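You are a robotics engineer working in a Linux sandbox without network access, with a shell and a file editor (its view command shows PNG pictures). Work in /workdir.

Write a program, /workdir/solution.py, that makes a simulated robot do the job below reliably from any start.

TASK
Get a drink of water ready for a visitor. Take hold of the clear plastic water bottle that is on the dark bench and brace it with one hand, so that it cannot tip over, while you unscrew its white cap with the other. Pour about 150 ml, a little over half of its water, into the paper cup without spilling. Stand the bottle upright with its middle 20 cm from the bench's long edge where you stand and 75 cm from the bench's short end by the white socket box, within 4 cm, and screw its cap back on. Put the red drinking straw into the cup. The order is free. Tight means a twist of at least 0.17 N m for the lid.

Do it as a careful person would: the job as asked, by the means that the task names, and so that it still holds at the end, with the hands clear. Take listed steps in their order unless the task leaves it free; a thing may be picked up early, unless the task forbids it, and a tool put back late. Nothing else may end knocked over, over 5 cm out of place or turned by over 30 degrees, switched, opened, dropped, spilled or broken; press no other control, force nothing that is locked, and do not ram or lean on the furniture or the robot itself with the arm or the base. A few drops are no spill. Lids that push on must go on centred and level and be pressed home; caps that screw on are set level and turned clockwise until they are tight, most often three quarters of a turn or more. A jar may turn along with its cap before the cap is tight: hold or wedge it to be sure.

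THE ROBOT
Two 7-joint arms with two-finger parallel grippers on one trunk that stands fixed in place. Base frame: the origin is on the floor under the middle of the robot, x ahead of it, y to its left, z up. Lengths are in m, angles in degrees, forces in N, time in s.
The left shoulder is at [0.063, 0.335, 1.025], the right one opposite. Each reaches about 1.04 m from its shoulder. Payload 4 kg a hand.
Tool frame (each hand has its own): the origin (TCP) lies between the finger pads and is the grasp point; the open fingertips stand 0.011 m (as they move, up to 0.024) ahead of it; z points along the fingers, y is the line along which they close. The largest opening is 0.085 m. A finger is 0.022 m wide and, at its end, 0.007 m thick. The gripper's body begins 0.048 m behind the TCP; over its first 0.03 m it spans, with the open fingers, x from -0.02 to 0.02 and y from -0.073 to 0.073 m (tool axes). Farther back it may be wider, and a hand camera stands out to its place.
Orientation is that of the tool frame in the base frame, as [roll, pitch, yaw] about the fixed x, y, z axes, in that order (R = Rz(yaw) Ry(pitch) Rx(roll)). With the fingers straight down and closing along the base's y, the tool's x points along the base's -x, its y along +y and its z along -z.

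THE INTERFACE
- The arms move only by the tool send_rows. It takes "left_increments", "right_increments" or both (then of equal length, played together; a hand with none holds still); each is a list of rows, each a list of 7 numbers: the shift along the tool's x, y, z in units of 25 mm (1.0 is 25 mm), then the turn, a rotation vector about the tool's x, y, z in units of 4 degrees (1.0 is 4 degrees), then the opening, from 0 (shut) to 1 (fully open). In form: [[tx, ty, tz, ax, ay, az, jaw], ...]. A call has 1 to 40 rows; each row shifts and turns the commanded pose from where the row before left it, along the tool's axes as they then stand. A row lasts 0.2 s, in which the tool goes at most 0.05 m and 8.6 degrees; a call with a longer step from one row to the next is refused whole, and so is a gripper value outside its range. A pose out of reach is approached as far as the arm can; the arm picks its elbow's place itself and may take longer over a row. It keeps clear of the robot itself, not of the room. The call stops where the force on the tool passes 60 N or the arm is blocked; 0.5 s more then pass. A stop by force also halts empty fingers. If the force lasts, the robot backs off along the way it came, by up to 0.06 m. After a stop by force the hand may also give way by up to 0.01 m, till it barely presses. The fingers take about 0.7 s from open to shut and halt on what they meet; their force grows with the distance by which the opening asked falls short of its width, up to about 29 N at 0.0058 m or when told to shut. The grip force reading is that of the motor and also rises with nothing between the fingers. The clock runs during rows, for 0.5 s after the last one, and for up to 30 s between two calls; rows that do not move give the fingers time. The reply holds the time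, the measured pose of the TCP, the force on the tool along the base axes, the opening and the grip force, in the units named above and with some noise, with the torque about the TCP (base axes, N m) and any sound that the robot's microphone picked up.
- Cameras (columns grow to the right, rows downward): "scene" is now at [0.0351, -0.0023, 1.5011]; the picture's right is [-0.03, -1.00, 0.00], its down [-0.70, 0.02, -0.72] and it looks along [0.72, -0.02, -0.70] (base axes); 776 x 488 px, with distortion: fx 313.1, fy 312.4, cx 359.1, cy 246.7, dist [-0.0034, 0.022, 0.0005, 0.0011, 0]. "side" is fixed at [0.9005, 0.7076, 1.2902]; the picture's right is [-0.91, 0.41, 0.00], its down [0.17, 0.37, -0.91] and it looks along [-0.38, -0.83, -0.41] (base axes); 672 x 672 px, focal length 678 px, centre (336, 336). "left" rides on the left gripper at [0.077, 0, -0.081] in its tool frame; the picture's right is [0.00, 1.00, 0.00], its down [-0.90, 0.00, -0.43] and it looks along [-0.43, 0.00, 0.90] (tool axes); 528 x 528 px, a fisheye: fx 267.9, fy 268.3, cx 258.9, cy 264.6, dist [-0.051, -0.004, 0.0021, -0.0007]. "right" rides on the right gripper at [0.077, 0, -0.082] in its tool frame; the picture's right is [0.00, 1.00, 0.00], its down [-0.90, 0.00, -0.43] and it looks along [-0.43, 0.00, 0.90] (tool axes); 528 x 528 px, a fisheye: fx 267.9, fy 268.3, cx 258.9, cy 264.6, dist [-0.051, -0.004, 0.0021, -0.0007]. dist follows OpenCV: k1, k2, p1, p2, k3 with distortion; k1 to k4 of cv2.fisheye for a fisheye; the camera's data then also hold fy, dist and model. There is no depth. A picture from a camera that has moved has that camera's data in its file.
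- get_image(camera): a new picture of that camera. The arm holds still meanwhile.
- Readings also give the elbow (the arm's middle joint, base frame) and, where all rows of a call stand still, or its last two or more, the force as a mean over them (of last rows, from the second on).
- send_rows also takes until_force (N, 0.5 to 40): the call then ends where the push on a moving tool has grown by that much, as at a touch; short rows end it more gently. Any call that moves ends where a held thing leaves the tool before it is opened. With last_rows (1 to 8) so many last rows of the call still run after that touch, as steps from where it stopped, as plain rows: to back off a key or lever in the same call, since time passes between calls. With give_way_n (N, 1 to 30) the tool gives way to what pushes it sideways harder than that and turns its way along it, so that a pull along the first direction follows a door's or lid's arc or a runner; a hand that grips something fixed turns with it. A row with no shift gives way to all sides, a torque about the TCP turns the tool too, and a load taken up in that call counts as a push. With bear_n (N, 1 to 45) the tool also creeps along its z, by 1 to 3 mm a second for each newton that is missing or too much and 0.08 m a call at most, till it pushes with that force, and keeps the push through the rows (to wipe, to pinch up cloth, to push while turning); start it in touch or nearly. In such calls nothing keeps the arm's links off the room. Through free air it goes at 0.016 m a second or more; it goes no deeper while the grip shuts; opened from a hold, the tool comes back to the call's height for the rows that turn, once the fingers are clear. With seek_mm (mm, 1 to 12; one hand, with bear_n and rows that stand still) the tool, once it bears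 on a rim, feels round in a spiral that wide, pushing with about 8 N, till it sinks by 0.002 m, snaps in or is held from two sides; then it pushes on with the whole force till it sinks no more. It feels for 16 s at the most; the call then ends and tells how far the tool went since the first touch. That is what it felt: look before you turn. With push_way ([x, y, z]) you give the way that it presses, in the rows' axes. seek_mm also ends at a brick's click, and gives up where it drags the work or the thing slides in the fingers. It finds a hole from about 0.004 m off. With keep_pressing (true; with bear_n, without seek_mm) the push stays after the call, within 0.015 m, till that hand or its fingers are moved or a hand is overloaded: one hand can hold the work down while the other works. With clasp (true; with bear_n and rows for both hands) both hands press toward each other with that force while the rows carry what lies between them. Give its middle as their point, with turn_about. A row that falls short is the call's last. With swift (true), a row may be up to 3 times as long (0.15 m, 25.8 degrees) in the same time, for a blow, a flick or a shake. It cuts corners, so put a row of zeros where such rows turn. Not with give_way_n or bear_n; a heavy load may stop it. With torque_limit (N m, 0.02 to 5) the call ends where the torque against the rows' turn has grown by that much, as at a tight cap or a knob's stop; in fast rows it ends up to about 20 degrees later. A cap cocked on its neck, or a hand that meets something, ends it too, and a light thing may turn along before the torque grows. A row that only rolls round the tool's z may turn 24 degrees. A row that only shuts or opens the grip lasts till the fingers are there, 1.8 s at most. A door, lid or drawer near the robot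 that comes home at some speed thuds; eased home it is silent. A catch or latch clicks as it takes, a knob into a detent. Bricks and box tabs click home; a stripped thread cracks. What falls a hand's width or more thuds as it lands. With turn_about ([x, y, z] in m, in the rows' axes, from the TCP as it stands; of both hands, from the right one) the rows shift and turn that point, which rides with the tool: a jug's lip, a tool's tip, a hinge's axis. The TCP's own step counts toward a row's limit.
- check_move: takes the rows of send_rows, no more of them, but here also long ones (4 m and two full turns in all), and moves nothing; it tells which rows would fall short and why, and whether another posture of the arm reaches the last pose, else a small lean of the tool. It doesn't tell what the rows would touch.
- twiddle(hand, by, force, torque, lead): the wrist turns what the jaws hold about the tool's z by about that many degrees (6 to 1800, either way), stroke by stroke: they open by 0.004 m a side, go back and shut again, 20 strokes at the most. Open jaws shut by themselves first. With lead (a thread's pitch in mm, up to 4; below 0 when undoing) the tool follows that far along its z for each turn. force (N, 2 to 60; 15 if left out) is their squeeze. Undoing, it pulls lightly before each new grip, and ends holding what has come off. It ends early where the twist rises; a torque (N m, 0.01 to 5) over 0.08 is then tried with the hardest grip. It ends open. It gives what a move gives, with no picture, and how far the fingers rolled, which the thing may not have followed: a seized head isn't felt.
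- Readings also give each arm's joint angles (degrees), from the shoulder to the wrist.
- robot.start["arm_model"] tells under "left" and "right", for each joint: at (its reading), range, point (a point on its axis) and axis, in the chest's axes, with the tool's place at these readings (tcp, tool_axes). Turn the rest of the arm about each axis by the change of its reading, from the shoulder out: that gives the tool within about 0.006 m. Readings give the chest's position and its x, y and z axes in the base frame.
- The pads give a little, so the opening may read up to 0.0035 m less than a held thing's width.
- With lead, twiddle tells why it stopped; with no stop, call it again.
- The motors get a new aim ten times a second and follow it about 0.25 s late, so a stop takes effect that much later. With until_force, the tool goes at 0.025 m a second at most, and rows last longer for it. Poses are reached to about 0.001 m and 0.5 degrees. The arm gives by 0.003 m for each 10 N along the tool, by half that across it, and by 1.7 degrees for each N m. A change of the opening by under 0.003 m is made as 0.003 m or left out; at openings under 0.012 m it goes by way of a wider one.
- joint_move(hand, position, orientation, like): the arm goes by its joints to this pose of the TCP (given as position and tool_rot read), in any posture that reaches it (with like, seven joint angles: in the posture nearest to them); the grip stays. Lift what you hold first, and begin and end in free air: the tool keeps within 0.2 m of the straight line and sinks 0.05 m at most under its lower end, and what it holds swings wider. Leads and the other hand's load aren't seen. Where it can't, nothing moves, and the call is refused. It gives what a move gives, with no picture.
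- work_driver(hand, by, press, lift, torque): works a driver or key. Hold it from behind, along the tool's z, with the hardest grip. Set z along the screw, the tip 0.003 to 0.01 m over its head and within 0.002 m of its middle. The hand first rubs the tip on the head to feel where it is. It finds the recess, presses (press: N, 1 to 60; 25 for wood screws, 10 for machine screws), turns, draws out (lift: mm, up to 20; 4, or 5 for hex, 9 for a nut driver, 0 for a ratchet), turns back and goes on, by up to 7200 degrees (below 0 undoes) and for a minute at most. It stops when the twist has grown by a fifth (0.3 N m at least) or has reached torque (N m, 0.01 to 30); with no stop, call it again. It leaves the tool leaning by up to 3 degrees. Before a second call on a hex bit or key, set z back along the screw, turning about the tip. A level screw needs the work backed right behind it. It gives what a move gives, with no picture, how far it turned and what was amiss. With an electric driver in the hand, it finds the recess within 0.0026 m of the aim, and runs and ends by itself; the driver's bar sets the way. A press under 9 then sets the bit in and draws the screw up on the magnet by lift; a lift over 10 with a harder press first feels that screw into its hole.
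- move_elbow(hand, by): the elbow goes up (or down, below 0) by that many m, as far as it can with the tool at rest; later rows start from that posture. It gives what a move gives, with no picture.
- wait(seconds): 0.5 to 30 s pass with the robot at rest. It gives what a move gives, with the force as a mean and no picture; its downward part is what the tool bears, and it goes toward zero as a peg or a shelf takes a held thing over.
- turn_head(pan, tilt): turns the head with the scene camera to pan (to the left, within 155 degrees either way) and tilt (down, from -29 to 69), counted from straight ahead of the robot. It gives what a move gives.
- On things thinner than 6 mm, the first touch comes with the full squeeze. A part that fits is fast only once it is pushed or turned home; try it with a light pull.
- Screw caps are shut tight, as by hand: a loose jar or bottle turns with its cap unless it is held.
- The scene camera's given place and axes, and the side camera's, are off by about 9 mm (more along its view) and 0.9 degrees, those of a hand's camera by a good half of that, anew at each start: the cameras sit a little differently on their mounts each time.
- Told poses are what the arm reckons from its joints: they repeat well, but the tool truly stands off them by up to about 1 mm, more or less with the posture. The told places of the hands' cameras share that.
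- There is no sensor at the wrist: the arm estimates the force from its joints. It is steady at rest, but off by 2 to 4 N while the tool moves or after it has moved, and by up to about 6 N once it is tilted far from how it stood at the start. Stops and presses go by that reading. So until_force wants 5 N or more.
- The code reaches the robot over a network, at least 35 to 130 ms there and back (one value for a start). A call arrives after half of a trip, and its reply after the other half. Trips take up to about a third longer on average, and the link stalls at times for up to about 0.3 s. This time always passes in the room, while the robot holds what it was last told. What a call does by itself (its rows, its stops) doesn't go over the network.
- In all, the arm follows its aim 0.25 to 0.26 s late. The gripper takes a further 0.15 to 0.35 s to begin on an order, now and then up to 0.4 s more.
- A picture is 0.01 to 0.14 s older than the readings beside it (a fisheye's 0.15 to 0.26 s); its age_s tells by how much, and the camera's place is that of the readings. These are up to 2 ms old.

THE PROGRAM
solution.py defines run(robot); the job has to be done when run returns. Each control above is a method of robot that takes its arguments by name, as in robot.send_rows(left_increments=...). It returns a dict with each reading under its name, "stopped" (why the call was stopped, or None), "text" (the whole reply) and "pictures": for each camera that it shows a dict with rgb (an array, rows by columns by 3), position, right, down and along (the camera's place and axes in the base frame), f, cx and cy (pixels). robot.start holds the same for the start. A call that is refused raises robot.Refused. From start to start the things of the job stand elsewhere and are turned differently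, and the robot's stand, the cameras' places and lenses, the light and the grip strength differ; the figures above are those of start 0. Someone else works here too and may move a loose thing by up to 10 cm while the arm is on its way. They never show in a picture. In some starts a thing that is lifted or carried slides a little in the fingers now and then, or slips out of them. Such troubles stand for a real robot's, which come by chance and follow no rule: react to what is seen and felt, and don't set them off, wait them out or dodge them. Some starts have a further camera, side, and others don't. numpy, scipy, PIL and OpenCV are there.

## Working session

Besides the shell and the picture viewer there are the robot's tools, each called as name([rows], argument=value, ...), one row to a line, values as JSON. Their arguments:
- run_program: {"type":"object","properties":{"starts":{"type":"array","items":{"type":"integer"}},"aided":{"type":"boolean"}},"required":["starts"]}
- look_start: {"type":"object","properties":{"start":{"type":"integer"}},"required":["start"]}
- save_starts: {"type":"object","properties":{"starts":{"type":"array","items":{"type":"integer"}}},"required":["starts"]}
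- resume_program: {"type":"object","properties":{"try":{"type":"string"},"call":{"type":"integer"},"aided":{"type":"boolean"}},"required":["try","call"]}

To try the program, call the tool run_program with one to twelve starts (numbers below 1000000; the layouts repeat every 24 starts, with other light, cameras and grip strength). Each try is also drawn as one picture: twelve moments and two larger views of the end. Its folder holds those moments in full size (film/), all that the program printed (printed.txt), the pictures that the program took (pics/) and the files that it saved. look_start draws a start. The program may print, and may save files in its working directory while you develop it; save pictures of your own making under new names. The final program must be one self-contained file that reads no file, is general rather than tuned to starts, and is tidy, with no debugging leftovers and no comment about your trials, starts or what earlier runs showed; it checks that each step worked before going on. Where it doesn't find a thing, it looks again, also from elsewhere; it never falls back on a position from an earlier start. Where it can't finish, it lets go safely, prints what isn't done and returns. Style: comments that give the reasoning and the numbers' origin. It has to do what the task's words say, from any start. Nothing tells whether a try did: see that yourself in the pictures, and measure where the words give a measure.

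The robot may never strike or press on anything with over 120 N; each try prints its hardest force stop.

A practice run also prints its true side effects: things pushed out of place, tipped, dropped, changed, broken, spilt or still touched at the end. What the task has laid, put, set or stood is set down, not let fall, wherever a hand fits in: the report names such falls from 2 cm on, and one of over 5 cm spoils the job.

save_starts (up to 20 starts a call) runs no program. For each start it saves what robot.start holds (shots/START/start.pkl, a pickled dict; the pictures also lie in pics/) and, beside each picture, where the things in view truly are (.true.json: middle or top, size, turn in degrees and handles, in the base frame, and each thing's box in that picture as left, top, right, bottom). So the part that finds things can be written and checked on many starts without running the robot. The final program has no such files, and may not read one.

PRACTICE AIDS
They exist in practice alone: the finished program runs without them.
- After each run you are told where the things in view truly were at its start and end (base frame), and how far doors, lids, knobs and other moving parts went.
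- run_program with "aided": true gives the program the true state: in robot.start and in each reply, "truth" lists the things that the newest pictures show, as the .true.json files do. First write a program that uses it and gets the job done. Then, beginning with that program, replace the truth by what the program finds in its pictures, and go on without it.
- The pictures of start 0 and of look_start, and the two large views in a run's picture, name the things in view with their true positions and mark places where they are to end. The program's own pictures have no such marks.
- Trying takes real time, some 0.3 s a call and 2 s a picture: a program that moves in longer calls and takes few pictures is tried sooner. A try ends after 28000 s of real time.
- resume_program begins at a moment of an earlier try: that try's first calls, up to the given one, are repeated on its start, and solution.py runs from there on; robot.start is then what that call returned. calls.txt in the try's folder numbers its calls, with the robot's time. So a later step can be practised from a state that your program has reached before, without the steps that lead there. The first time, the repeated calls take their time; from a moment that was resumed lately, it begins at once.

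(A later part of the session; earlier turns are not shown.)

```bash
cd /workdir; ls; ls runs; cat dev/core.py
```

```text
crop.py
dev
mont.py
pics
runs
shots
solution.py
start0
summ.py
v
003_start0
004_start0
005_start0
006_start0
007_start0
008_start1
009_start2
009_start3
009_start4
009_start5
009_start6
009_start7
009_start8
009_start9
import itertools

import cv2
import numpy as np
from scipy import ndimage, optimize
from scipy.spatial.transform import Rotation

UP = np.array([0.0, 0.0, 1.0])
BENCH_Z = 0.79
FULL_OPEN = 0.085

BOTTLE_PROFILE = np.array([(0.0, 0.032), (0.128, 0.032), (0.150, 0.025), (0.180, 0.0145), (0.188, 0.0165), (0.201, 0.0135)])
BOTTLE_H, BOTTLE_R = 0.201, 0.032
CAP_TOP, CAP_H, CAP_R = 0.204, 0.012, 0.016
CUP_H, CUP_R = 0.112, 0.045
STRAW_L, STRAW_R = 0.225, 0.0035
GRIP_H = 0.095

SHOULDER = {'left': np.array([0.06, 0.33, 1.025]), 'right': np.array([0.06, -0.33, 1.025])}
UPPER_ARM, FOREARM, HAND = 0.4208, 0.3143, 0.3093


class Failure(Exception):
    """A step could not be done."""


def unit(v):
    v = np.asarray(v, float)
    return v / np.linalg.norm(v, axis=-1, keepdims=True)


def turn(axis, degrees):
    return Rotation.from_rotvec(unit(axis) * np.radians(degrees)).as_matrix()


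def heading(yaw):
    return np.array([np.cos(np.radians(yaw)), np.sin(np.radians(yaw)), 0.0])


def bearing(v):
    return float(np.degrees(np.arctan2(v[1], v[0])))


def at(xy, height):
    return np.array([xy[0], xy[1], BENCH_Z + height])


def aim(yaw, dip=0.0):
    level = np.column_stack([UP, np.cross(heading(yaw), UP), heading(yaw)])
    return level @ turn([0, 1, 0], -dip)


def between(a, b, step=0.02, angle=5.0):
    w = Rotation.from_matrix(a[1].T @ b[1]).as_rotvec()
    n = int(np.ceil(max(np.linalg.norm(b[0] - a[0]) / step, np.degrees(np.linalg.norm(w)) / angle, 1)))
    return [(a[0] + (b[0] - a[0]) * k / n, a[1] @ Rotation.from_rotvec(w * k / n).as_matrix())
            for k in range(1, n + 1)]


def fill_in(way, **size):
    return [way[0]] + [pose for a, b in zip(way, way[1:]) for pose in between(a, b, **size)]


def posture(hand, pose):
    p, R = pose
    to_wrist = p - HAND * R[:, 2] - SHOULDER[hand]
    span = np.linalg.norm(to_wrist)
    d = np.clip(span, 0.15, UPPER_ARM + FOREARM - 1e-6)
    bend = np.degrees(np.arccos((d * d - UPPER_ARM ** 2 - FOREARM ** 2) / (2 * UPPER_ARM * FOREARM)))
    lift = np.degrees(np.arccos(to_wrist[2] / span) - np.arccos((d * d + UPPER_ARM ** 2 - FOREARM ** 2) / (2 * UPPER_ARM * d)))
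    swing = bearing(to_wrist)
    plane = turn(UP, swing)
    left_over = (plane @ turn([0, 1, 0], lift + bend)).T @ R @ np.diag([-1.0, -1.0, 1.0])
    z = left_over[:, 2]
    roll = np.degrees(np.arctan(z[1] / (z[0] or 1e-9)))
    pitch = np.degrees(np.arctan2(z @ heading(roll), z[2]))
    spin = bearing(((turn(UP, roll) @ turn([0, 1, 0], pitch)).T @ left_over)[:, 0])
    s = 1 if hand == 'left' else -1
    joints = [-s * swing, lift, 0.0, bend, s * roll, pitch, s * spin]
    elbow = SHOULDER[hand] + UPPER_ARM * (plane @ turn([0, 1, 0], lift))[:, 2]
    slack = min(UPPER_ARM + FOREARM - 0.003 - span, 0.002 * min(143 - bend, 116 - abs(pitch), 170 - abs(spin)))
    return [float(j) for j in joints], elbow, slack


def hand_balls(width):
    y = width / 2 + 0.005
    balls = [(0, s * y, z, 0.012) for s in (-1, 1) for z in (0.008, -0.012)]
    balls += [(0, s * (y + 0.052) / 2, -0.032, 0.018) for s in (-1, 1)]
    balls += [(0, s * 0.052, z, 0.022) for s in (-1, 1) for z in (-0.055, -0.08)]
    balls += [(0, 0, z, 0.042) for z in (-0.09, -0.115, -0.14)]
    balls += [(0, 0, z, 0.049) for z in np.arange(-0.17, -0.33, -0.025)]
    balls += [(0.088, 0, -0.087, 0.024), (-0.042, 0, -0.095, 0.028)]
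    balls += [(0.065, y, -0.148, 0.026) for y in (-0.028, 0.028)]
    return np.array(balls)


def bottle_balls():
    heights = np.arange(0.012, BOTTLE_H, 0.012)
    return np.array([(h - GRIP_H, 0, 0, np.interp(h, *BOTTLE_PROFILE.T)) for h in heights])


def clearance(way, balls, posts):
    centres = np.concatenate([p + balls[:, :3] @ R.T for p, R in way])
    radii = np.tile(balls[:, 3], len(way))
    least = 1.0
    for xy, radius, height in posts:
        out = np.maximum(np.linalg.norm(centres[:, :2] - xy, axis=1) - radius, 0)
        over = np.maximum(centres[:, 2] - BENCH_Z - height, 0)
        least = min(least, (np.hypot(out, over) - radii).min())
    return least


def slack(hand, way):
    return min(posture(hand, pose)[2] for pose in way)


class Rig:
    def __init__(self, robot):
        self.robot = robot
        self.now = robot.start
        self.opening = {hand: FULL_OPEN for hand in SHOULDER}

    def call(self, name, **arguments):
        reply = getattr(self.robot, name)(**arguments)
        if 'left_position' in reply:
            self.now = reply
        LOG(self, name, arguments, reply)
        return reply

    def pose(self, hand):
        rotation = Rotation.from_euler('xyz', self.now[hand + '_tool_rot'], degrees=True)
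        return np.array(self.now[hand + '_position']), rotation.as_matrix()

    def width(self, hand):
        return self.now[hand + '_grip_width']

    def squeeze(self, hand):
        return self.now[hand + '_grasp_force']

    def send(self, hand, rows, **options):
        jaw = self.opening[hand] / FULL_OPEN
        rows = [[float(v) for v in row] + [jaw] for row in rows]
        return self.call('send_rows', **{hand + '_increments': rows}, **options)

    def move(self, hand, *way, step=0.025, angle=6.0, **options):
        poses = fill_in([self.pose(hand), *way], step=step, angle=angle)
        rows = [np.r_[a[1].T @ (b[0] - a[0]) / 0.025, Rotation.from_matrix(a[1].T @ b[1]).as_rotvec(degrees=True) / 4]
                for a, b in zip(poses, poses[1:])]
        for part in np.array_split(rows, -(-len(rows) // 40)):
            stopped = self.send(hand, part, **options)['stopped']
            if stopped:
                return stopped

    def shift(self, hand, by, **options):
        p, R = self.pose(hand)
        return self.move(hand, (p + by, R), **options)

    def swing(self, hand, pose):
        self.call('joint_move', hand=hand, position=pose[0].tolist(), like=posture(hand, pose)[0],
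                  orientation=Rotation.from_matrix(pose[1]).as_euler('xyz', degrees=True).tolist())

    def raise_elbow(self, hand):
        top = posture(hand, self.pose(hand))[1]
        elbow = np.array(self.now[hand + '_elbow'])
        if np.linalg.norm(top - elbow) > 0.08:
            self.call('move_elbow', hand=hand, by=float(top[2] - elbow[2] + 0.01))

    def grip(self, hand, opening):
        self.opening[hand] = opening
        self.send(hand, [np.zeros(6)])

    def picture(self, camera):
        return self.call('get_image', camera=camera)['pictures'][camera]
```

```bash
cd /workdir; cat dev/log.py; cat dev/proto.py; cat dev/ds.py; cat mont.py
```

```text
import pickle, json
np.set_printoptions(precision=4, suppress=True, linewidth=200)
TRUTH = {}
SHOTS = []
TAG = ['']
def LOG(rig, name, arguments, reply):
    if name == 'get_image':
        cam = arguments['camera']
        fresh = {}
        for t in reply.get('truth', []):
            if t['name'] in ('water bottle', 'paper cup', 'lid', 'drinking straw', 'demo bench'):
                if t['name'] == 'water bottle' and t['centre'][1] < -0.55: continue
                TRUTH[t['name']] = fresh[t['name']] = t
        pic = dict(reply['pictures'][cam])
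        pic['rgb'] = cv2.imencode('.png', pic['rgb'][..., ::-1])[1].tobytes()
        SHOTS.append(dict(tag=TAG[0], cam=cam, pic=pic, truth=dict(TRUTH), fresh=list(fresh), now={k: v for k, v in rig.now.items() if k not in ('pictures', 'truth', 'text')}))
        short = ' '.join('%s%s/%s/%s' % (k[-3:], v['centre'], v['yaw'], v['tilt']) for k, v in fresh.items() if 'centre' in v)
        print('   pic', len(SHOTS) - 1, cam, TAG[0], short)
        return
    hand = arguments.get('hand') or ('left' if 'left_increments' in arguments else 'right')
    extra = [l for l in reply['text'].split('\n') if not l.startswith(('t:', 'left_', 'right_', 'chest', 'head', 'left joints', 'right joints'))]
    print('  ', '%.1f' % reply['t'], name[:7], hand[0], reply[hand + '_position'], 'q', [round(q) for q in reply[hand + '_joint angles']], 'F', reply[hand + '_contact_force'], 'w', reply[hand + '_grip_width'], reply[hand + '_grasp_force'], ' | '.join(extra)[:260])
def SAVE():
    pickle.dump(SHOTS, open('shots.pkl', 'wb'))
HOLD = 0.053
def true(name): return np.array(TRUTH[name]['centre'])
class Job:
    def __init__(self, robot):
        self.rig = Rig(robot)
    def look(self, cam, tag):
        TAG[0] = tag
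        return self.rig.picture(cam)
    def posts(self, bottle=False):
        return [(self.cup, CUP_R, CUP_H)] + ([(self.bottle, BOTTLE_R, CAP_TOP)] if bottle else [])
    def upd(self):
        self.bottle, self.cup = true('water bottle')[:2], true('paper cup')[:2]
    def survey(self):
        r = self.rig
        r.swing('left', (np.array([0.52, 0.33, 1.2]), aim(-10, 45)))
        r.swing('right', (np.array([0.52, -0.22, 1.2]), aim(10, 45)))
        self.look('left', 'survey'); self.look('right', 'survey'); self.look('scene', 'survey')
        self.upd()
        top = TRUTH['demo bench']['top']
        self.edge, self.end = top[0] - 0.37, top[1] - 0.68
        self.station = np.array([self.edge + (0.036 if self.edge > 0.65 else 0.06), 0.36])
    def plan_grasp(self):
        radial = bearing(at(self.bottle, 0) - SHOULDER['right']); best = None
        for dip in (0, 15, 30):
            for yaw in radial + np.arange(-50, 51, 5):
                grasp = (at(self.bottle, GRIP_H), aim(yaw))
                near = (grasp[0] - 0.1 * heading(yaw), aim(yaw, dip))
                high = (near[0] + 0.24 * UP - 0.02 * heading(yaw), aim(yaw, 25))
                way = fill_in([high, near, grasp], step=0.03, angle=10)
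                room, sl = clearance(way, hand_balls(FULL_OPEN), self.posts()), slack('right', way)
                score = min(room, 0.035) + min(sl, 0.02) - 1e-4 * abs(yaw - radial) - 3e-4 * dip
                if room > 0.008 and sl > 0 and (best is None or score > best[0]): best = score, high, near, grasp, room, sl, yaw, dip
        print('grasp plan', best[4:]); return best[1:4]
    def take_bottle(self):
        r = self.rig
        high, near, grasp = self.plan_grasp()
        r.swing('right', high); self.look('right', 'high'); self.upd()
        high, near, grasp = self.plan_grasp()
        r.move('right', high, ((high[0] + near[0]) / 2, aim(bearing(grasp[1][:, 2]), 15))); self.look('right', 'mid'); self.upd()
        high, near, grasp = self.plan_grasp()
        r.move('right', near); self.look('right', 'near'); self.upd()
        high, near, grasp = self.plan_grasp()
        r.move('right', near, grasp, step=0.015); self.look('right', 'around')
        r.grip('right', HOLD); self.look('right', 'held')
    def carry(self, goal, yaw):
        r = self.rig; p, R = r.pose('right')
        balls = np.vstack([hand_balls(0.057), bottle_balls()])
        for lift in (0.02, 0.05, 0.08, 0.11, 0.14):
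            way = [(at(p, GRIP_H + lift), R), (at(goal, GRIP_H + lift), aim(yaw))]
            if clearance(fill_in(way), balls, self.posts()) > 0.012: break
        print('carry lift', lift)
        if way[0][0][2] - p[2] > 0.005:
            r.move('right', way[0], step=0.01); self.look('right', 'lifted')
        r.move('right', way[1], step=0.02); r.raise_elbow('right')
        if lift > 0.02: r.move('right', (at(goal, GRIP_H + 0.02), aim(yaw)), step=0.015)
        self.look('right', 'carried')
    def set_down(self):
        r = self.rig; p, R = r.pose('right')
        r.move('right', (at(p, GRIP_H - 0.004), R), step=0.004, until_force=6)
        self.look('right', 'down')
        r.grip('right', FULL_OPEN); self.look('right', 'released'); self.upd()
    def regrip(self):
        r = self.rig; p, R = r.pose('right')
        r.move('right', (at(self.bottle, GRIP_H), aim(bearing(R[:, 2]))), step=0.01)
        r.grip('right', HOLD); self.look('right', 'regripped'); self.upd()
    def sight(self, tag):
        r = self.rig
        for yaw in (-90, 90):
            r.move('left', (at(self.bottle, CAP_TOP + 0.035) - 0.035 * heading(yaw), aim(yaw * 0.99, 90)), angle=8)
            self.look('left', tag)
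        self.upd()
    def unscrew(self):
        r = self.rig
        r.move('left', (at(self.bottle, CAP_TOP + 0.07) - [0.06, 0, 0], aim(0, 90))); self.look('left', 'capfar')
        r.opening['left'] = 0.05
        self.sight('cap')
        cap = true('lid')
        r.move('left', (at(cap, CAP_TOP + 0.03), aim(0, 90)), angle=8)
        r.move('left', (at(cap, CAP_TOP + 0.01), aim(0, 90)), step=0.008); self.look('left', 'oncap')
        reply = r.call('twiddle', hand='left', by=-900, force=20, torque=1.0, lead=-3); print(reply['stopped'], [k for k in reply if not k.startswith(('left', 'right'))])
        r.opening['left'] = 0.0
        self.look('left', 'capoff'); self.look('right', 'capoff')
        p, R = r.pose('left')
        r.move('left', (at(p, CAP_TOP + 0.033), R), step=0.006)
        yaw = bearing(R[:, 0])
        r.move('left', (at(p, CAP_TOP + 0.04) + [-0.02, 0.08, 0], aim(yaw / 2, 90)), (at(p, CAP_TOP + 0.04) + [-0.02, 0.1, 0], aim(0, 90)), angle=8)
        self.look('left', 'parked'); self.look('right', 'open')
    def pour_pose(self, yaw, tilt):
        roll = np.interp(tilt, (45, 75), (0, 25))
        R = turn(heading(yaw), tilt) @ aim(yaw) @ turn([1, 0, 0], -roll)
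        ahead = heading(yaw - 90)
        back = np.interp(tilt, (0, 45, 70), (0.16, 0.05, -0.002))
        t = np.radians(tilt)
        mouth = at(self.cup, CUP_H) - back * ahead
        h = np.linspace(0, BOTTLE_H, 60); rad = np.interp(h, *BOTTLE_PROFILE.T)
        along = -back + (h - BOTTLE_H) * np.sin(t) + rad * np.cos(t)
        height = (h - BOTTLE_H) * np.cos(t) - rad * np.sin(t)
        rise = 0.015 - CUP_H - height.min() + 0.005
        over = along > -CUP_R - 0.012
        if over.any(): rise = max(rise, 0.008 - height[over].min())
        return mouth + rise * UP - (BOTTLE_H - GRIP_H) * R[:, 0], R
    def pour(self):
        r = self.rig
        yaw = max(5, bearing(at(self.cup, 0) - SHOULDER['right']) + 8)
        p, R = self.pour_pose(yaw, 0)
        self.carry(p[:2], yaw); self.upd()
        r.move('right', *[self.pour_pose(yaw, t) for t in (0, 15, 30, 45)], angle=3, step=0.012); self.look('right', 'tilt45'); self.upd()
        r.move('right', *[self.pour_pose(yaw, t) for t in (55, 65, 70, 75)], angle=2, step=0.008); self.look('right', 'tilt75'); self.upd()
        for t in (82, 85, 87, 89, 91, 93, 94):
            r.move('right', self.pour_pose(yaw, t), angle=0.7, step=0.005)
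            r.call('wait', seconds=2.0); self.look('right', 'tilt%d' % t)
        r.move('right', self.pour_pose(yaw, 78), angle=2, step=0.008)
        r.call('wait', seconds=1.5); self.look('right', 'poured')
        r.move('right', *[self.pour_pose(yaw, t) for t in (70, 65, 55, 45, 30, 15, 0)], angle=3, step=0.012)
    def screw_on(self):
        r = self.rig
        self.sight('neck')
        p, R = r.pose('left'); off = R.T @ (true('lid') - p)
        R = aim(0, 90); xy = self.bottle - (R @ off)[:2]
        r.move('left', (at(xy, CAP_TOP + 0.03), R), angle=8); self.look('left', 'overneck')
        r.move('left', (at(xy, CAP_TOP + 0.006), R), step=0.003, until_force=5); self.look('left', 'onneck'); self.look('right', 'onneck')
        reply = r.call('twiddle', hand='left', by=720, force=20, torque=0.3, lead=3); print(reply['stopped'])
        r.opening['left'] = 0.05
        self.look('right', 'tight'); self.look('left', 'tight')
        p, R = r.pose('left')
        r.move('left', (at(p, CAP_TOP + 0.035), R), step=0.01)
        r.move('left', (np.array([0.6, 0.45, 1.1]), aim(0, 80)))
    def straw(self):
        r = self.rig; best = None
        mid = true('drinking straw'); d = heading(TRUTH['drinking straw']['yaw'] + 90)
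        for hand, sign, lean, tilt in itertools.product(SHOULDER, (1, -1), (15, 25), (0, 6, -6, 12, -12)):
            e = sign * d
            R = turn(e, tilt) @ aim(bearing(-e), 90 + lean)
            along = R.T @ e
            grip = at(mid - (0.165 - STRAW_L / 2) * e, STRAW_R)
            corner = np.array([0.011, 0, 0.0235])
            p = at(grip, 0) - R @ corner
            way = fill_in([(p + 0.07 * UP - 0.04 * heading(0), R), (p, R)], step=0.03)
            room, sl = clearance(way, hand_balls(0.025), self.posts(True)), slack(hand, way)
            if room < 0.008 or sl < 0: continue
            tip = R.T @ (grip + 0.165 * e - p)
            radial = bearing(at(self.cup, 0) - SHOULDER[hand])
            for yaw, slant in itertools.product(radial + np.array([0, -15, 15]), (-20, -10, 0, 10, 20, 25)):
                R2 = aim(yaw, lean - slant)
                p2 = at(self.cup, 0.014) + 0.0008 * slant * heading(yaw) - R2 @ tip
                p1 = p2 - 0.125 * (R2 @ along)
                way2 = fill_in([(p1, R2), (p2, R2)], step=0.04)
                room2, sl2 = clearance(way2, hand_balls(0.025), self.posts(True)), slack(hand, way2)
                score = min(room, room2, 0.025) + min(sl, 0.02) + min(sl2, 0.02) - 4e-4 * abs(tilt) - 2e-4 * lean - 1e-4 * abs(slant) - 1e-4 * abs(yaw - radial)
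                if room2 > 0.005 and sl2 > 0 and (best is None or score > best[0]):
                    best = score, hand, (p, R), (p1, R2), (p2, R2), (hand, sign, lean, tilt, yaw, slant, room, room2, sl, sl2)
        _, hand, pick, over, inside, info = best; print('straw plan', info)
        r.opening[hand] = 0.025
        high = (pick[0] + 0.3 * UP - 0.12 * heading(0), pick[1])
        r.swing(hand, high); r.grip(hand, 0.025); self.look(hand, 'strawhigh')
        r.move(hand, (pick[0] + 0.07 * UP - 0.04 * heading(0), pick[1])); self.look(hand, 'strawnear')
        r.move(hand, (pick[0] + 0.012 * UP, pick[1]), step=0.015); self.look(hand, 'strawat')
        r.move(hand, (pick[0] - 0.006 * UP, pick[1]), step=0.003, until_force=6)
        r.grip(hand, 0.005); self.look(hand, 'strawgrip')
        r.shift(hand, 0.03 * UP - 0.02 * heading(0), step=0.01); self.look(hand, 'strawlift')
        r.move(hand, high); self.look(hand, 'strawup')
        r.move(hand, (over[0] + 0.03 * UP, over[1])); r.raise_elbow(hand); self.look(hand, 'strawover'); self.look('scene', 'strawover')
        r.move(hand, over, inside, step=0.015); self.look(hand, 'strawin')
        r.grip(hand, 0.04); self.look(hand, 'strawfree')
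        r.shift(hand, -0.07 * inside[1][:, 2] + 0.02 * UP, step=0.015)
        r.shift(hand, 0.1 * UP - 0.03 * inside[1][:, 2]); self.look(hand, 'strawdone')
def run(robot):
    job = Job(robot); r = job.rig
    try:
        job.survey(); job.take_bottle()
        yaw = bearing(at(job.station, 0) - SHOULDER['right'])
        job.carry(job.station, yaw); job.set_down(); job.regrip()
        job.unscrew(); job.pour()
        job.carry(job.station, yaw); job.set_down(); job.regrip()
        job.screw_on()
        goal = np.array([job.edge + 0.2, job.end + 0.75]); yaw = bearing(at(goal, 0) - SHOULDER['right'])
        job.carry(goal, yaw); job.set_down()
        r.shift('right', -0.1 * heading(yaw), step=0.015)
        r.move('right', (r.pose('right')[0] + 0.25 * UP, aim(yaw, 15))); job.look('right', 'placed')
        r.swing('right', (np.array([0.45, -0.5, 1.2]), aim(-10, 60)))
        job.look('left', 'strawsurvey'); job.upd()
        job.straw()
    finally:
        SAVE()
import pickle,cv2,numpy as np,glob,sys
sys.path.insert(0,'/workdir')
from mont import montage
def load(run):
    d=glob.glob('/workdir/runs/%03d_*'%run)[0] if isinstance(run,int) else run
    S=pickle.load(open(d+'/shots.pkl','rb'))
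    for s in S: s['run']=d.split('/')[-1]
    return S
def rgb(s): return cv2.imdecode(np.frombuffer(s['pic']['rgb'],np.uint8),1)[...,::-1].copy()
def pic(s): p=dict(s['pic']); p['rgb']=rgb(s); return p
if __name__=='__main__':
    S=load(int(sys.argv[1])); cols=int(sys.argv[2]); sc=float(sys.argv[3]); sel=sys.argv[4:]
    T=[(i,s) for i,s in enumerate(S) if s['cam']!='scene' and (str(i) in sel or s['tag'] in sel)]
    cv2.imwrite('/workdir/v/a.png',montage([rgb(s)[...,::-1] for i,s in T],cols,sc,['%d %s'%(i,s['tag']) for i,s in T]))
import sys,cv2,numpy as np
def montage(ims,cols,scale=1.0,labels=None):
    ims=[cv2.resize(i,None,fx=scale,fy=scale,interpolation=cv2.INTER_AREA if scale<1 else cv2.INTER_CUBIC) for i in ims]
    h=max(i.shape[0] for i in ims); w=max(i.shape[1] for i in ims)
    rows=(len(ims)+cols-1)//cols
    M=np.zeros((rows*h,cols*w,3),np.uint8)
    for k,i in enumerate(ims):
        r,c=divmod(k,cols); M[r*h:r*h+i.shape[0],c*w:c*w+i.shape[1]]=i
        if labels: cv2.putText(M,str(labels[k]),(c*w+4,r*h+18),0,0.6,(0,255,255),2)
    return M
if __name__=='__main__':
    out=sys.argv[1]; cols=int(sys.argv[2]); sc=float(sys.argv[3]); fs=sys.argv[4:]
    cv2.imwrite(out,montage([cv2.imread(f) for f in fs],cols,sc,[f.split('/')[-3][-8:]+'/'+f.split('/')[-1][:-4] if f.count('/')>1 else f for f in fs]))
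```

```bash
cd /workdir; cut -c1-250 runs/009_start7/printed.txt | sed -e "s/q \[[^]]*\]//" | head -110
```

```text
   6.7 joint_m l [0.5198, 0.3304, 1.1997]  F [-0.5, -0.4, 1.5] w 0.0853 0.0 
   15.1 joint_m r [0.5199, -0.2198, 1.2]  F [-0.6, 0.7, -0.9] w 0.0853 0.1 
   pic 0 left survey tle[0.928, -0.161, 0.89]/-47.0/0 cup[0.891, -0.303, 0.846]/3.0/0 raw[0.76, 0.087, 0.793]/0.0/90
   pic 1 right survey tle[0.928, -0.161, 0.89]/-47.0/0 cup[0.891, -0.303, 0.846]/3.0/0 raw[0.76, 0.087, 0.793]/0.0/90
   pic 2 scene survey tle[0.928, -0.161, 0.89]/-47.0/0 cup[0.891, -0.303, 0.846]/3.0/0 raw[0.76, 0.087, 0.793]/0.0/90
grasp plan (np.float64(0.03488507690512031), np.float64(0.08974975137076958), np.float64(-8.982325565357355), 0)
   20.5 joint_m r [0.8099, -0.1421, 1.1248]  F [0.1, -0.2, 1.7] w 0.0853 0.1 
   pic 3 right high tle[0.928, -0.161, 0.89]/-47.0/0 cup[0.891, -0.303, 0.846]/3.0/0 raw[0.76, 0.087, 0.793]/0.0/90 lid[0.928, -0.161, 0.988]/-47.0/0
grasp plan (np.float64(0.03488507690512031), np.float64(0.08974975137076958), np.float64(-8.982325565357355), 0)
   22.8 send_ro r [0.8191, -0.1436, 1.0044]  F [-3.4, -0.6, -1.7] w 0.0853 0.0 
   pic 4 right mid tle[0.928, -0.161, 0.89]/-47.0/0 cup[0.891, -0.303, 0.846]/3.0/0 raw[0.76, 0.087, 0.793]/0.0/90 lid[0.928, -0.161, 0.988]/-47.0/0
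grasp plan (np.float64(0.03488507690512031), np.float64(0.08974975137076958), np.float64(-8.982325565357355), 0)
   24.9 send_ro r [0.8297, -0.1451, 0.8861]  F [-3.0, 0.5, -0.1] w 0.0853 0.0 
   pic 5 right near tle[0.928, -0.161, 0.89]/-47.0/0 cup[0.891, -0.303, 0.846]/3.0/0 raw[0.76, 0.087, 0.793]/0.0/90 lid[0.928, -0.161, 0.988]/-47.0/0
grasp plan (np.float64(0.03488507690512031), np.float64(0.08974975137076958), np.float64(-8.982325565357355), 0)
   27.4 send_ro r [0.9275, -0.1611, 0.8849]  F [-2.4, -2.9, 0.0] w 0.0853 0.1 
   pic 6 right around tle[0.928, -0.161, 0.89]/-47.0/0 cup[0.891, -0.303, 0.846]/3.0/0 raw[0.76, 0.087, 0.793]/0.0/90 lid[0.928, -0.161, 0.988]/-47.0/0
   29.7 send_ro r [0.9273, -0.1607, 0.8852]  F [-2.0, -2.3, 0.0] w 0.0564 15.9 
   pic 7 right held tle[0.929, -0.161, 0.891]/-48.0/0 cup[0.891, -0.303, 0.846]/3.0/0 raw[0.76, 0.087, 0.793]/0.0/90 lid[0.929, -0.161, 0.989]/-48.0/0
carry lift 0.02
   31.0 send_ro r [0.9277, -0.1617, 0.9038]  F [-1.9, -1.1, -4.0] w 0.0564 16.4 
   pic 8 right lifted tle[0.929, -0.162, 0.909]/-48.0/0 cup[0.891, -0.303, 0.846]/3.0/0 raw[0.76, 0.087, 0.793]/0.0/90 lid[0.929, -0.162, 1.007]/-48.0/0
   37.6 send_ro r [0.7118, 0.3439, 0.9035]  F [-1.0, -0.9, -3.1] w 0.0564 16.7 right hand out of reach, approached as far as the arm can: row 29 (row 29: joint 5, 7 at its end (1 is at the shoulder); short by 0.017 m 
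   pic 9 right carried tle[0.713, 0.345, 0.909]/5.0/0 cup[0.891, -0.303, 0.846]/3.0/0 raw[0.76, 0.087, 0.793]/0.0/90 lid[0.713, 0.346, 1.007]/5.0/0
   39.5 send_ro r [0.7121, 0.3444, 0.885]  F [-1.6, -0.4, 0.9] w 0.0564 15.2 
   pic 10 right down tle[0.713, 0.345, 0.891]/5.0/0 cup[0.891, -0.303, 0.846]/3.0/0 raw[0.76, 0.087, 0.793]/0.0/90 lid[0.713, 0.345, 0.989]/5.0/0
   41.3 send_ro r [0.7121, 0.3442, 0.8848]  F [-0.8, -0.2, 0.9] w 0.0853 0.0 
   pic 11 right released tle[0.713, 0.345, 0.89]/5.0/0 cup[0.891, -0.303, 0.846]/3.0/0 raw[0.76, 0.087, 0.793]/0.0/90 lid[0.713, 0.345, 0.988]/5.0/0
   42.3 send_ro r [0.7126, 0.3453, 0.8819]  F [-0.5, -0.9, 0.4] w 0.0853 0.0 
   44.3 send_ro r [0.7126, 0.3451, 0.8824]  F [-0.9, -0.7, 0.7] w 0.0564 15.4 
   pic 12 right regripped tle[0.713, 0.346, 0.891]/4.0/0 cup[0.891, -0.303, 0.846]/3.0/0 raw[0.76, 0.087, 0.793]/0.0/90 lid[0.713, 0.346, 0.989]/4.0/0
   46.6 send_ro l [0.6529, 0.3454, 1.0648]  F [-1.6, -0.7, 0.7] w 0.0853 0.3 
   pic 13 left capfar tle[0.714, 0.346, 0.891]/4.0/0 cup[0.891, -0.303, 0.846]/3.0/0 raw[0.76, 0.087, 0.793]/0.0/90 lid[0.714, 0.346, 0.989]/4.0/0
   49.9 send_ro l [0.7132, 0.3818, 1.0277]  F [-1.0, -0.3, -0.4] w 0.0504 0.0 
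   pic 14 left cap tle[0.713, 0.346, 0.891]/4.0/0 cup[0.891, -0.303, 0.846]/3.0/0 raw[0.76, 0.087, 0.793]/0.0/90 lid[0.713, 0.346, 0.989]/4.0/0
   55.2 send_ro l [0.713, 0.3112, 1.0303]  F [-0.2, 0.9, 0.4] w 0.0504 0.0 
   pic 15 left cap tle[0.714, 0.346, 0.891]/4.0/0 cup[0.891, -0.303, 0.846]/3.0/0 raw[0.76, 0.087, 0.793]/0.0/90 lid[0.714, 0.346, 0.989]/4.0/0
   58.4 send_ro l [0.7141, 0.3457, 1.0246]  F [0.0, 0.1, -0.1] w 0.0504 0.1 
   59.6 send_ro l [0.7141, 0.3464, 1.0038]  F [-0.6, 0.7, 1.0] w 0.0504 0.0 
   pic 16 left oncap tle[0.713, 0.346, 0.891]/4.0/0 cup[0.891, -0.303, 0.846]/3.0/0 raw[0.76, 0.087, 0.793]/0.0/90 lid[0.714, 0.346, 0.989]/4.0/0
   85.5 twiddle l [0.713, 0.3451, 1.0121]  F [0.5, -0.6, -2.4] w 0.0312 42.6 fingers rolled: -340.0 | strokes: 3 | stopped: it has come off its thread and is still held
it has come off its thread and is still held ['stopped', 'text', 't', 'chest position', 'chest axes', 'head pan, tilt', 'fingers rolled', 'strokes', 'truth', 'pictures']
   pic 17 left capoff tle[0.713, 0.346, 0.891]/4.0/0 cup[0.891, -0.303, 0.846]/3.0/0 raw[0.76, 0.087, 0.793]/0.0/90 lid[0.713, 0.345, 0.997]/-16.0/0
   pic 18 right capoff tle[0.713, 0.346, 0.891]/4.0/0 cup[0.891, -0.303, 0.846]/3.0/0 raw[0.76, 0.087, 0.793]/0.0/90 lid[0.713, 0.345, 0.997]/-16.0/0
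   87.1 send_ro l [0.7128, 0.3461, 1.0279]  F [0.0, -0.7, -1.2] w 0.0312 43.0 
   92.1 send_ro l [0.6933, 0.4448, 1.0331]  F [-0.8, -0.1, 0.0] w 0.0312 43.3 
   pic 19 left parked tle[0.713, 0.346, 0.891]/4.0/0 cup[0.891, -0.303, 0.846]/3.0/0 raw[0.76, 0.087, 0.793]/0.0/90 lid[0.693, 0.444, 1.018]/-177.0/1
   pic 20 right open tle[0.713, 0.346, 0.891]/4.0/0 cup[0.891, -0.303, 0.846]/3.0/0 raw[0.76, 0.087, 0.793]/0.0/90 lid[0.693, 0.444, 1.017]/-177.0/1
carry lift 0.02
   93.6 send_ro r [0.7119, 0.3451, 0.9044]  F [-2.0, -0.5, -3.5] w 0.0564 15.0 
   pic 21 right lifted tle[0.713, 0.346, 0.913]/4.0/0 cup[0.891, -0.303, 0.846]/3.0/0 raw[0.76, 0.087, 0.793]/0.0/90 lid[0.693, 0.444, 1.017]/-177.0/1
   100.3 send_ro r [0.8621, -0.1454, 0.9054]  F [-1.8, -1.2, -2.8] w 0.0564 15.1 
   pic 22 right carried tle[0.863, -0.145, 0.914]/-30.0/0 cup[0.891, -0.303, 0.846]/3.0/0 raw[0.76, 0.087, 0.793]/0.0/90 lid[0.693, 0.444, 1.017]/-177.0/1
   101.9 send_ro r [0.8645, -0.1475, 0.9073]  F [-0.9, -1.8, -4.3] w 0.0564 15.5 right hand out of reach, approached as far as the arm can: row 4 (row 4: joint 5, 7 at its end (1 is at the shoulder); short by 0.004 m a
   pic 23 right tilt45 tle[0.866, -0.148, 0.915]/-31.0/6 cup[0.891, -0.303, 0.846]/3.0/0 raw[0.76, 0.087, 0.793]/0.0/90 lid[0.694, 0.444, 1.018]/-177.0/0
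   105.2 send_ro r [0.8677, -0.1651, 0.9046]  F [-1.0, -1.0, -2.9] w 0.0564 15.8 right hand out of reach, approached as far as the arm can: row 13 (row 13: joint 5, 7 at its end (1 is at the shoulder); short by 0.004
   pic 24 right tilt75 tle[0.87, -0.169, 0.912]/-31.0/29 cup[0.891, -0.303, 0.846]/3.0/0 raw[0.76, 0.087, 0.793]/0.0/90 lid[0.693, 0.444, 1.018]/-177.0/0
   114.0 send_ro r [0.8709, -0.1839, 0.9192]  F [-0.4, -0.1, -3.4] w 0.0564 16.1 
   122.7 send_ro r [0.8731, -0.2023, 0.9326]  F [-1.9, -1.6, -2.6] w 0.0564 15.5 
   125.4 wait r [0.8731, -0.2021, 0.9325]  F [-1.9, -1.5, -2.6] w 0.0564 15.6 
   pic 25 right tilt82 tle[0.876, -0.21, 0.933]/-7.0/82 cup[0.891, -0.303, 0.846]/3.0/0 raw[0.76, 0.087, 0.793]/0.0/90 lid[0.693, 0.444, 1.018]/-177.0/0
   127.1 send_ro r [0.8737, -0.2013, 0.9337]  F [-1.8, 0.1, -2.6] w 0.0564 15.7 
   129.7 wait r [0.8736, -0.2008, 0.9341]  F [-2.7, -0.4, -2.5] w 0.0564 15.8 
   pic 26 right tilt85 tle[0.876, -0.209, 0.934]/-1.0/85 cup[0.891, -0.303, 0.846]/3.0/0 raw[0.76, 0.087, 0.793]/0.0/90 lid[0.693, 0.444, 1.018]/-177.0/0
   131.8 send_ro r [0.8729, -0.2016, 0.9344]  F [-2.0, -0.1, -2.4] w 0.0564 15.3 
   134.4 wait r [0.8728, -0.2015, 0.9343]  F [-2.0, 0.0, -2.3] w 0.0564 15.5 
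   pic 27 right tilt87 tle[0.875, -0.21, 0.934]/3.0/87 cup[0.891, -0.303, 0.846]/3.0/0 raw[0.76, 0.087, 0.793]/0.0/90 lid[0.693, 0.444, 1.018]/-177.0/0
   135.8 send_ro r [0.873, -0.2001, 0.9358]  F [-2.2, -1.7, -2.7] w 0.0564 16.1 
   138.4 wait r [0.8732, -0.2001, 0.9363]  F [-1.9, 0.3, -2.5] w 0.0564 15.8 
   pic 28 right tilt89 tle[0.876, -0.208, 0.936]/7.0/89 cup[0.891, -0.303, 0.846]/3.0/0 raw[0.76, 0.087, 0.793]/0.0/90 lid[0.693, 0.444, 1.018]/-177.0/0
   140.0 send_ro r [0.8735, -0.2011, 0.9384]  F [-1.4, -1.3, -1.0] w 0.0564 15.1 
   142.6 wait r [0.8734, -0.2007, 0.9384]  F [-1.4, -1.2, -0.7] w 0.0564 14.8 
   pic 29 right tilt91 tle[0.876, -0.209, 0.938]/12.0/91 cup[0.891, -0.303, 0.846]/3.0/0 raw[0.76, 0.087, 0.793]/0.0/90 lid[0.693, 0.444, 1.018]/-177.0/0
   144.0 send_ro r [0.8735, -0.201, 0.9392]  F [-2.5, 0.1, -1.6] w 0.0564 15.6 
   146.6 wait r [0.8734, -0.2009, 0.9392]  F [-2.6, 0.1, -1.3] w 0.0564 15.0 
   pic 30 right tilt93 tle[0.876, -0.209, 0.938]/15.0/93 cup[0.891, -0.303, 0.846]/3.0/0 raw[0.76, 0.087, 0.793]/0.0/90 lid[0.693, 0.444, 1.018]/-177.0/0
   147.8 send_ro r [0.8726, -0.2006, 0.9396]  F [-2.1, 0.7, -1.2] w 0.0564 15.1 
   150.4 wait r [0.8726, -0.2004, 0.9396]  F [-2.1, 0.8, -1.0] w 0.0564 15.1 
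   pic 31 right tilt94 tle[0.875, -0.209, 0.939]/18.0/94 cup[0.891, -0.303, 0.846]/3.0/0 raw[0.76, 0.087, 0.793]/0.0/90 lid[0.693, 0.444, 1.018]/-177.0/0
   152.7 send_ro r [0.874, -0.203, 0.9296]  F [-3.5, 0.3, -1.2] w 0.0564 15.5 
   154.8 wait r [0.874, -0.2028, 0.9294]  F [-3.8, -0.4, -2.2] w 0.0564 15.3 
   pic 32 right poured tle[0.877, -0.211, 0.931]/-14.0/78 cup[0.891, -0.303, 0.846]/3.0/0 raw[0.76, 0.087, 0.793]/0.0/90 lid[0.693, 0.444, 1.018]/-177.0/0
   158.0 send_ro r [0.872, -0.1897, 0.9037]  F [-2.2, -0.5, -3.7] w 0.0564 15.3 right hand out of reach, approached as far as the arm can: row 12 (row 12: joint 5, 7 at its end (1 is at the shoulder); short by 0.005
carry lift 0.02
   159.2 send_ro r [0.8581, -0.1415, 0.9063]  F [-1.9, 1.2, 0.7] w 0.0564 15.4 right hand out of reach, approached as far as the arm can: row 3 (row 3: joint 5, 7 at its end (1 is at the shoulder); short by 0.009 m 
   160.2 move_el r [0.858, -0.1415, 0.9056]  F [-1.9, 1.1, 0.3] w 0.0564 15.5 right hand out of reach, approached as far as the arm can: row 1
   pic 33 right carried tle[0.861, -0.148, 0.911]/-23.0/52 cup[0.891, -0.303, 0.846]/3.0/0 raw[0.76, 0.087, 0.793]/0.0/90 lid[0.693, 0.444, 1.018]/-177.0/0
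   162.3 send_ro r [0.8587, -0.1398, 0.8828]  F [1.0, -1.1, 0.2] w 0.0564 15.2 
   pic 34 right down tle[0.861, -0.146, 0.888]/-24.0/52 cup[0.891, -0.303, 0.846]/3.0/0 raw[0.76, 0.087, 0.793]/0.0/90 lid[0.693, 0.444, 1.018]/-177.0/0
   164.0 send_ro r [0.8587, -0.1399, 0.8829]  F [0.3, -0.8, 1.2] w 0.0853 0.7 
   pic 35 right released tle[0.86, -0.152, 0.879]/-32.0/47 cup[0.891, -0.303, 0.846]/3.0/0 raw[0.76, 0.087, 0.793]/0.0/90 lid[0.693, 0.444, 1.018]/-177.0/0
   166.6 send_ro r [0.8599, -0.1498, 0.891]  F [-2.0, 1.4, 5.9] w 0.0861 1.0 
   167.8 send_ro r [0.861, -0.1472, 0.8989]  F [-2.6, 4.9, 12.0] w 0.0764 43.2 
   pic 36 right regripped tle[0.862, -0.144, 0.89]/-34.0/27 cup[0.891, -0.303, 0.846]/3.0/0 raw[0.76, 0.087, 0.793]/0.0/90 lid[0.693, 0.444, 1.018]/-177.0/0
   169.6 send_ro l [0.7233, 0.3407, 1.0331]  F [-0.1, 0.4, -0.2] w 0.0312 42.9 left hand out of reach, approached as far as the arm can: row 5 (row 5: joint 4 at its end (1 is at the shoulder); short by 0.012 m and 2.0 de
   pic 37 left neck tle[0.862, -0.144, 0.89]/-34.0/27 cup[0.891, -0.303, 0.846]/3.0/0 raw[0.76, 0.087, 0.793]/0.0/90 lid[0.724, 0.34, 1.017]/166.0/0
   170.5 send_ro l [0.7241, 0.3363, 1.0327]  F [-0.5, 1.5, 0.1] w 0.0312 43.1 left hand out of reach, approached as far as the arm can: row 1 (row 1: joint 4 at its end (1 is at the shoulder); short by 0.02 m and 4.0 degr
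   pic 38 left neck tle[0.862, -0.144, 0.89]/-34.0/27 cup[0.891, -0.303, 0.846]/3.0/0 raw[0.76, 0.087, 0.793]/0.0/90 lid[0.724, 0.336, 1.017]/167.0/0
   171.5 send_ro l [0.7249, 0.3316, 1.0324]  F [0.2, 0.7, 0.3] w 0.0312 42.9 left hand out of reach, approached as far as the arm can: row 1 (row 1: joint 4 at its end (1 is at the shoulder); short by 0.02 m and 1.0 degree
   pic 39 left overneck tle[0.862, -0.144, 0.89]/-34.0/27 cup[0.891, -0.303, 0.846]/3.0/0 raw[0.76, 0.087, 0.793]/0.0/90 lid[0.725, 0.331, 1.017]/167.0/0
   175.8 send_ro l [0.7284, 0.3119, 1.0299]  F [-0.6, 1.1, -0.1] w 0.0312 42.5 left hand out of reach, approached as far as the arm can: row 8 (row 8: joint 4, 6 at its end (1 is at the shoulder); short by 0.004 m and 0.
   180.6 send_ro l [0.7313, 0.292, 1.028]  F [0.0, 1.7, 0.8] w 0.0312 42.8 left hand out of reach, approached as far as the arm can: row 8 (row 8: joint 4 at its end (1 is at the shoulder); short by 0.004 m and 0.0 degrees)
   185.2 send_ro l [0.7334, 0.2681, 1.0252]  F [0.1, 1.6, 0.2] w 0.0312 42.9 left hand out of reach, approached as far as the arm can: row 9 (row 9: joint 4 at its end (1 is at the shoulder); short by 0.004 m and 0.0 degr
   188.1 send_ro l [0.7347, 0.2444, 1.0226]  F [-0.6, 0.5, 0.6] w 0.0312 42.7 left hand out of reach, approached as far as the arm can: row 9 (row 9: joint 4 at its end (1 is at the shoulder); short by 0.004 m and 0.0 deg
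   190.9 send_ro l [0.7352, 0.222, 1.0205]  F [-0.2, -0.1, 0.2] w 0.0312 42.9 left hand out of reach, approached as far as the arm can: row 9 (row 9: joint 4 at its end (1 is at the shoulder); short by 0.004 m and 0.0 de
   pic 40 left onneck tle[0.863, -0.144, 0.891]/-34.0/26 cup[0.891, -0.303, 0.846]/3.0/0 raw[0.76, 0.087, 0.793]/0.0/90 lid[0.736, 0.222, 1.005]/171.0/3
   pic 41 right onneck tle[0.863, -0.144, 0.891]/-34.0/26 cup[0.891, -0.303, 0.846]/3.0/0 raw[0.76, 0.087, 0.793]/0.0/90 lid[0.736, 0.222, 1.005]/171.0/3
   214.1 twiddle l [0.735, 0.2225, 1.0164]  F [0.7, 0.7, -0.4] w 0.0 35.3 heard: thud | fingers rolled: 150.0 | strokes: 2 | stopped: the grip shut on nothing
the grip shut on nothing
   pic 42 right tight tle[0.863, -0.145, 0.891]/-35.0/25 cup[0.891, -0.303, 0.846]/3.0/0 raw[0.768, 0.087, 0.793]/178.0/90 lid[0.741, 0.2, 0.796]/-54.0/180
```

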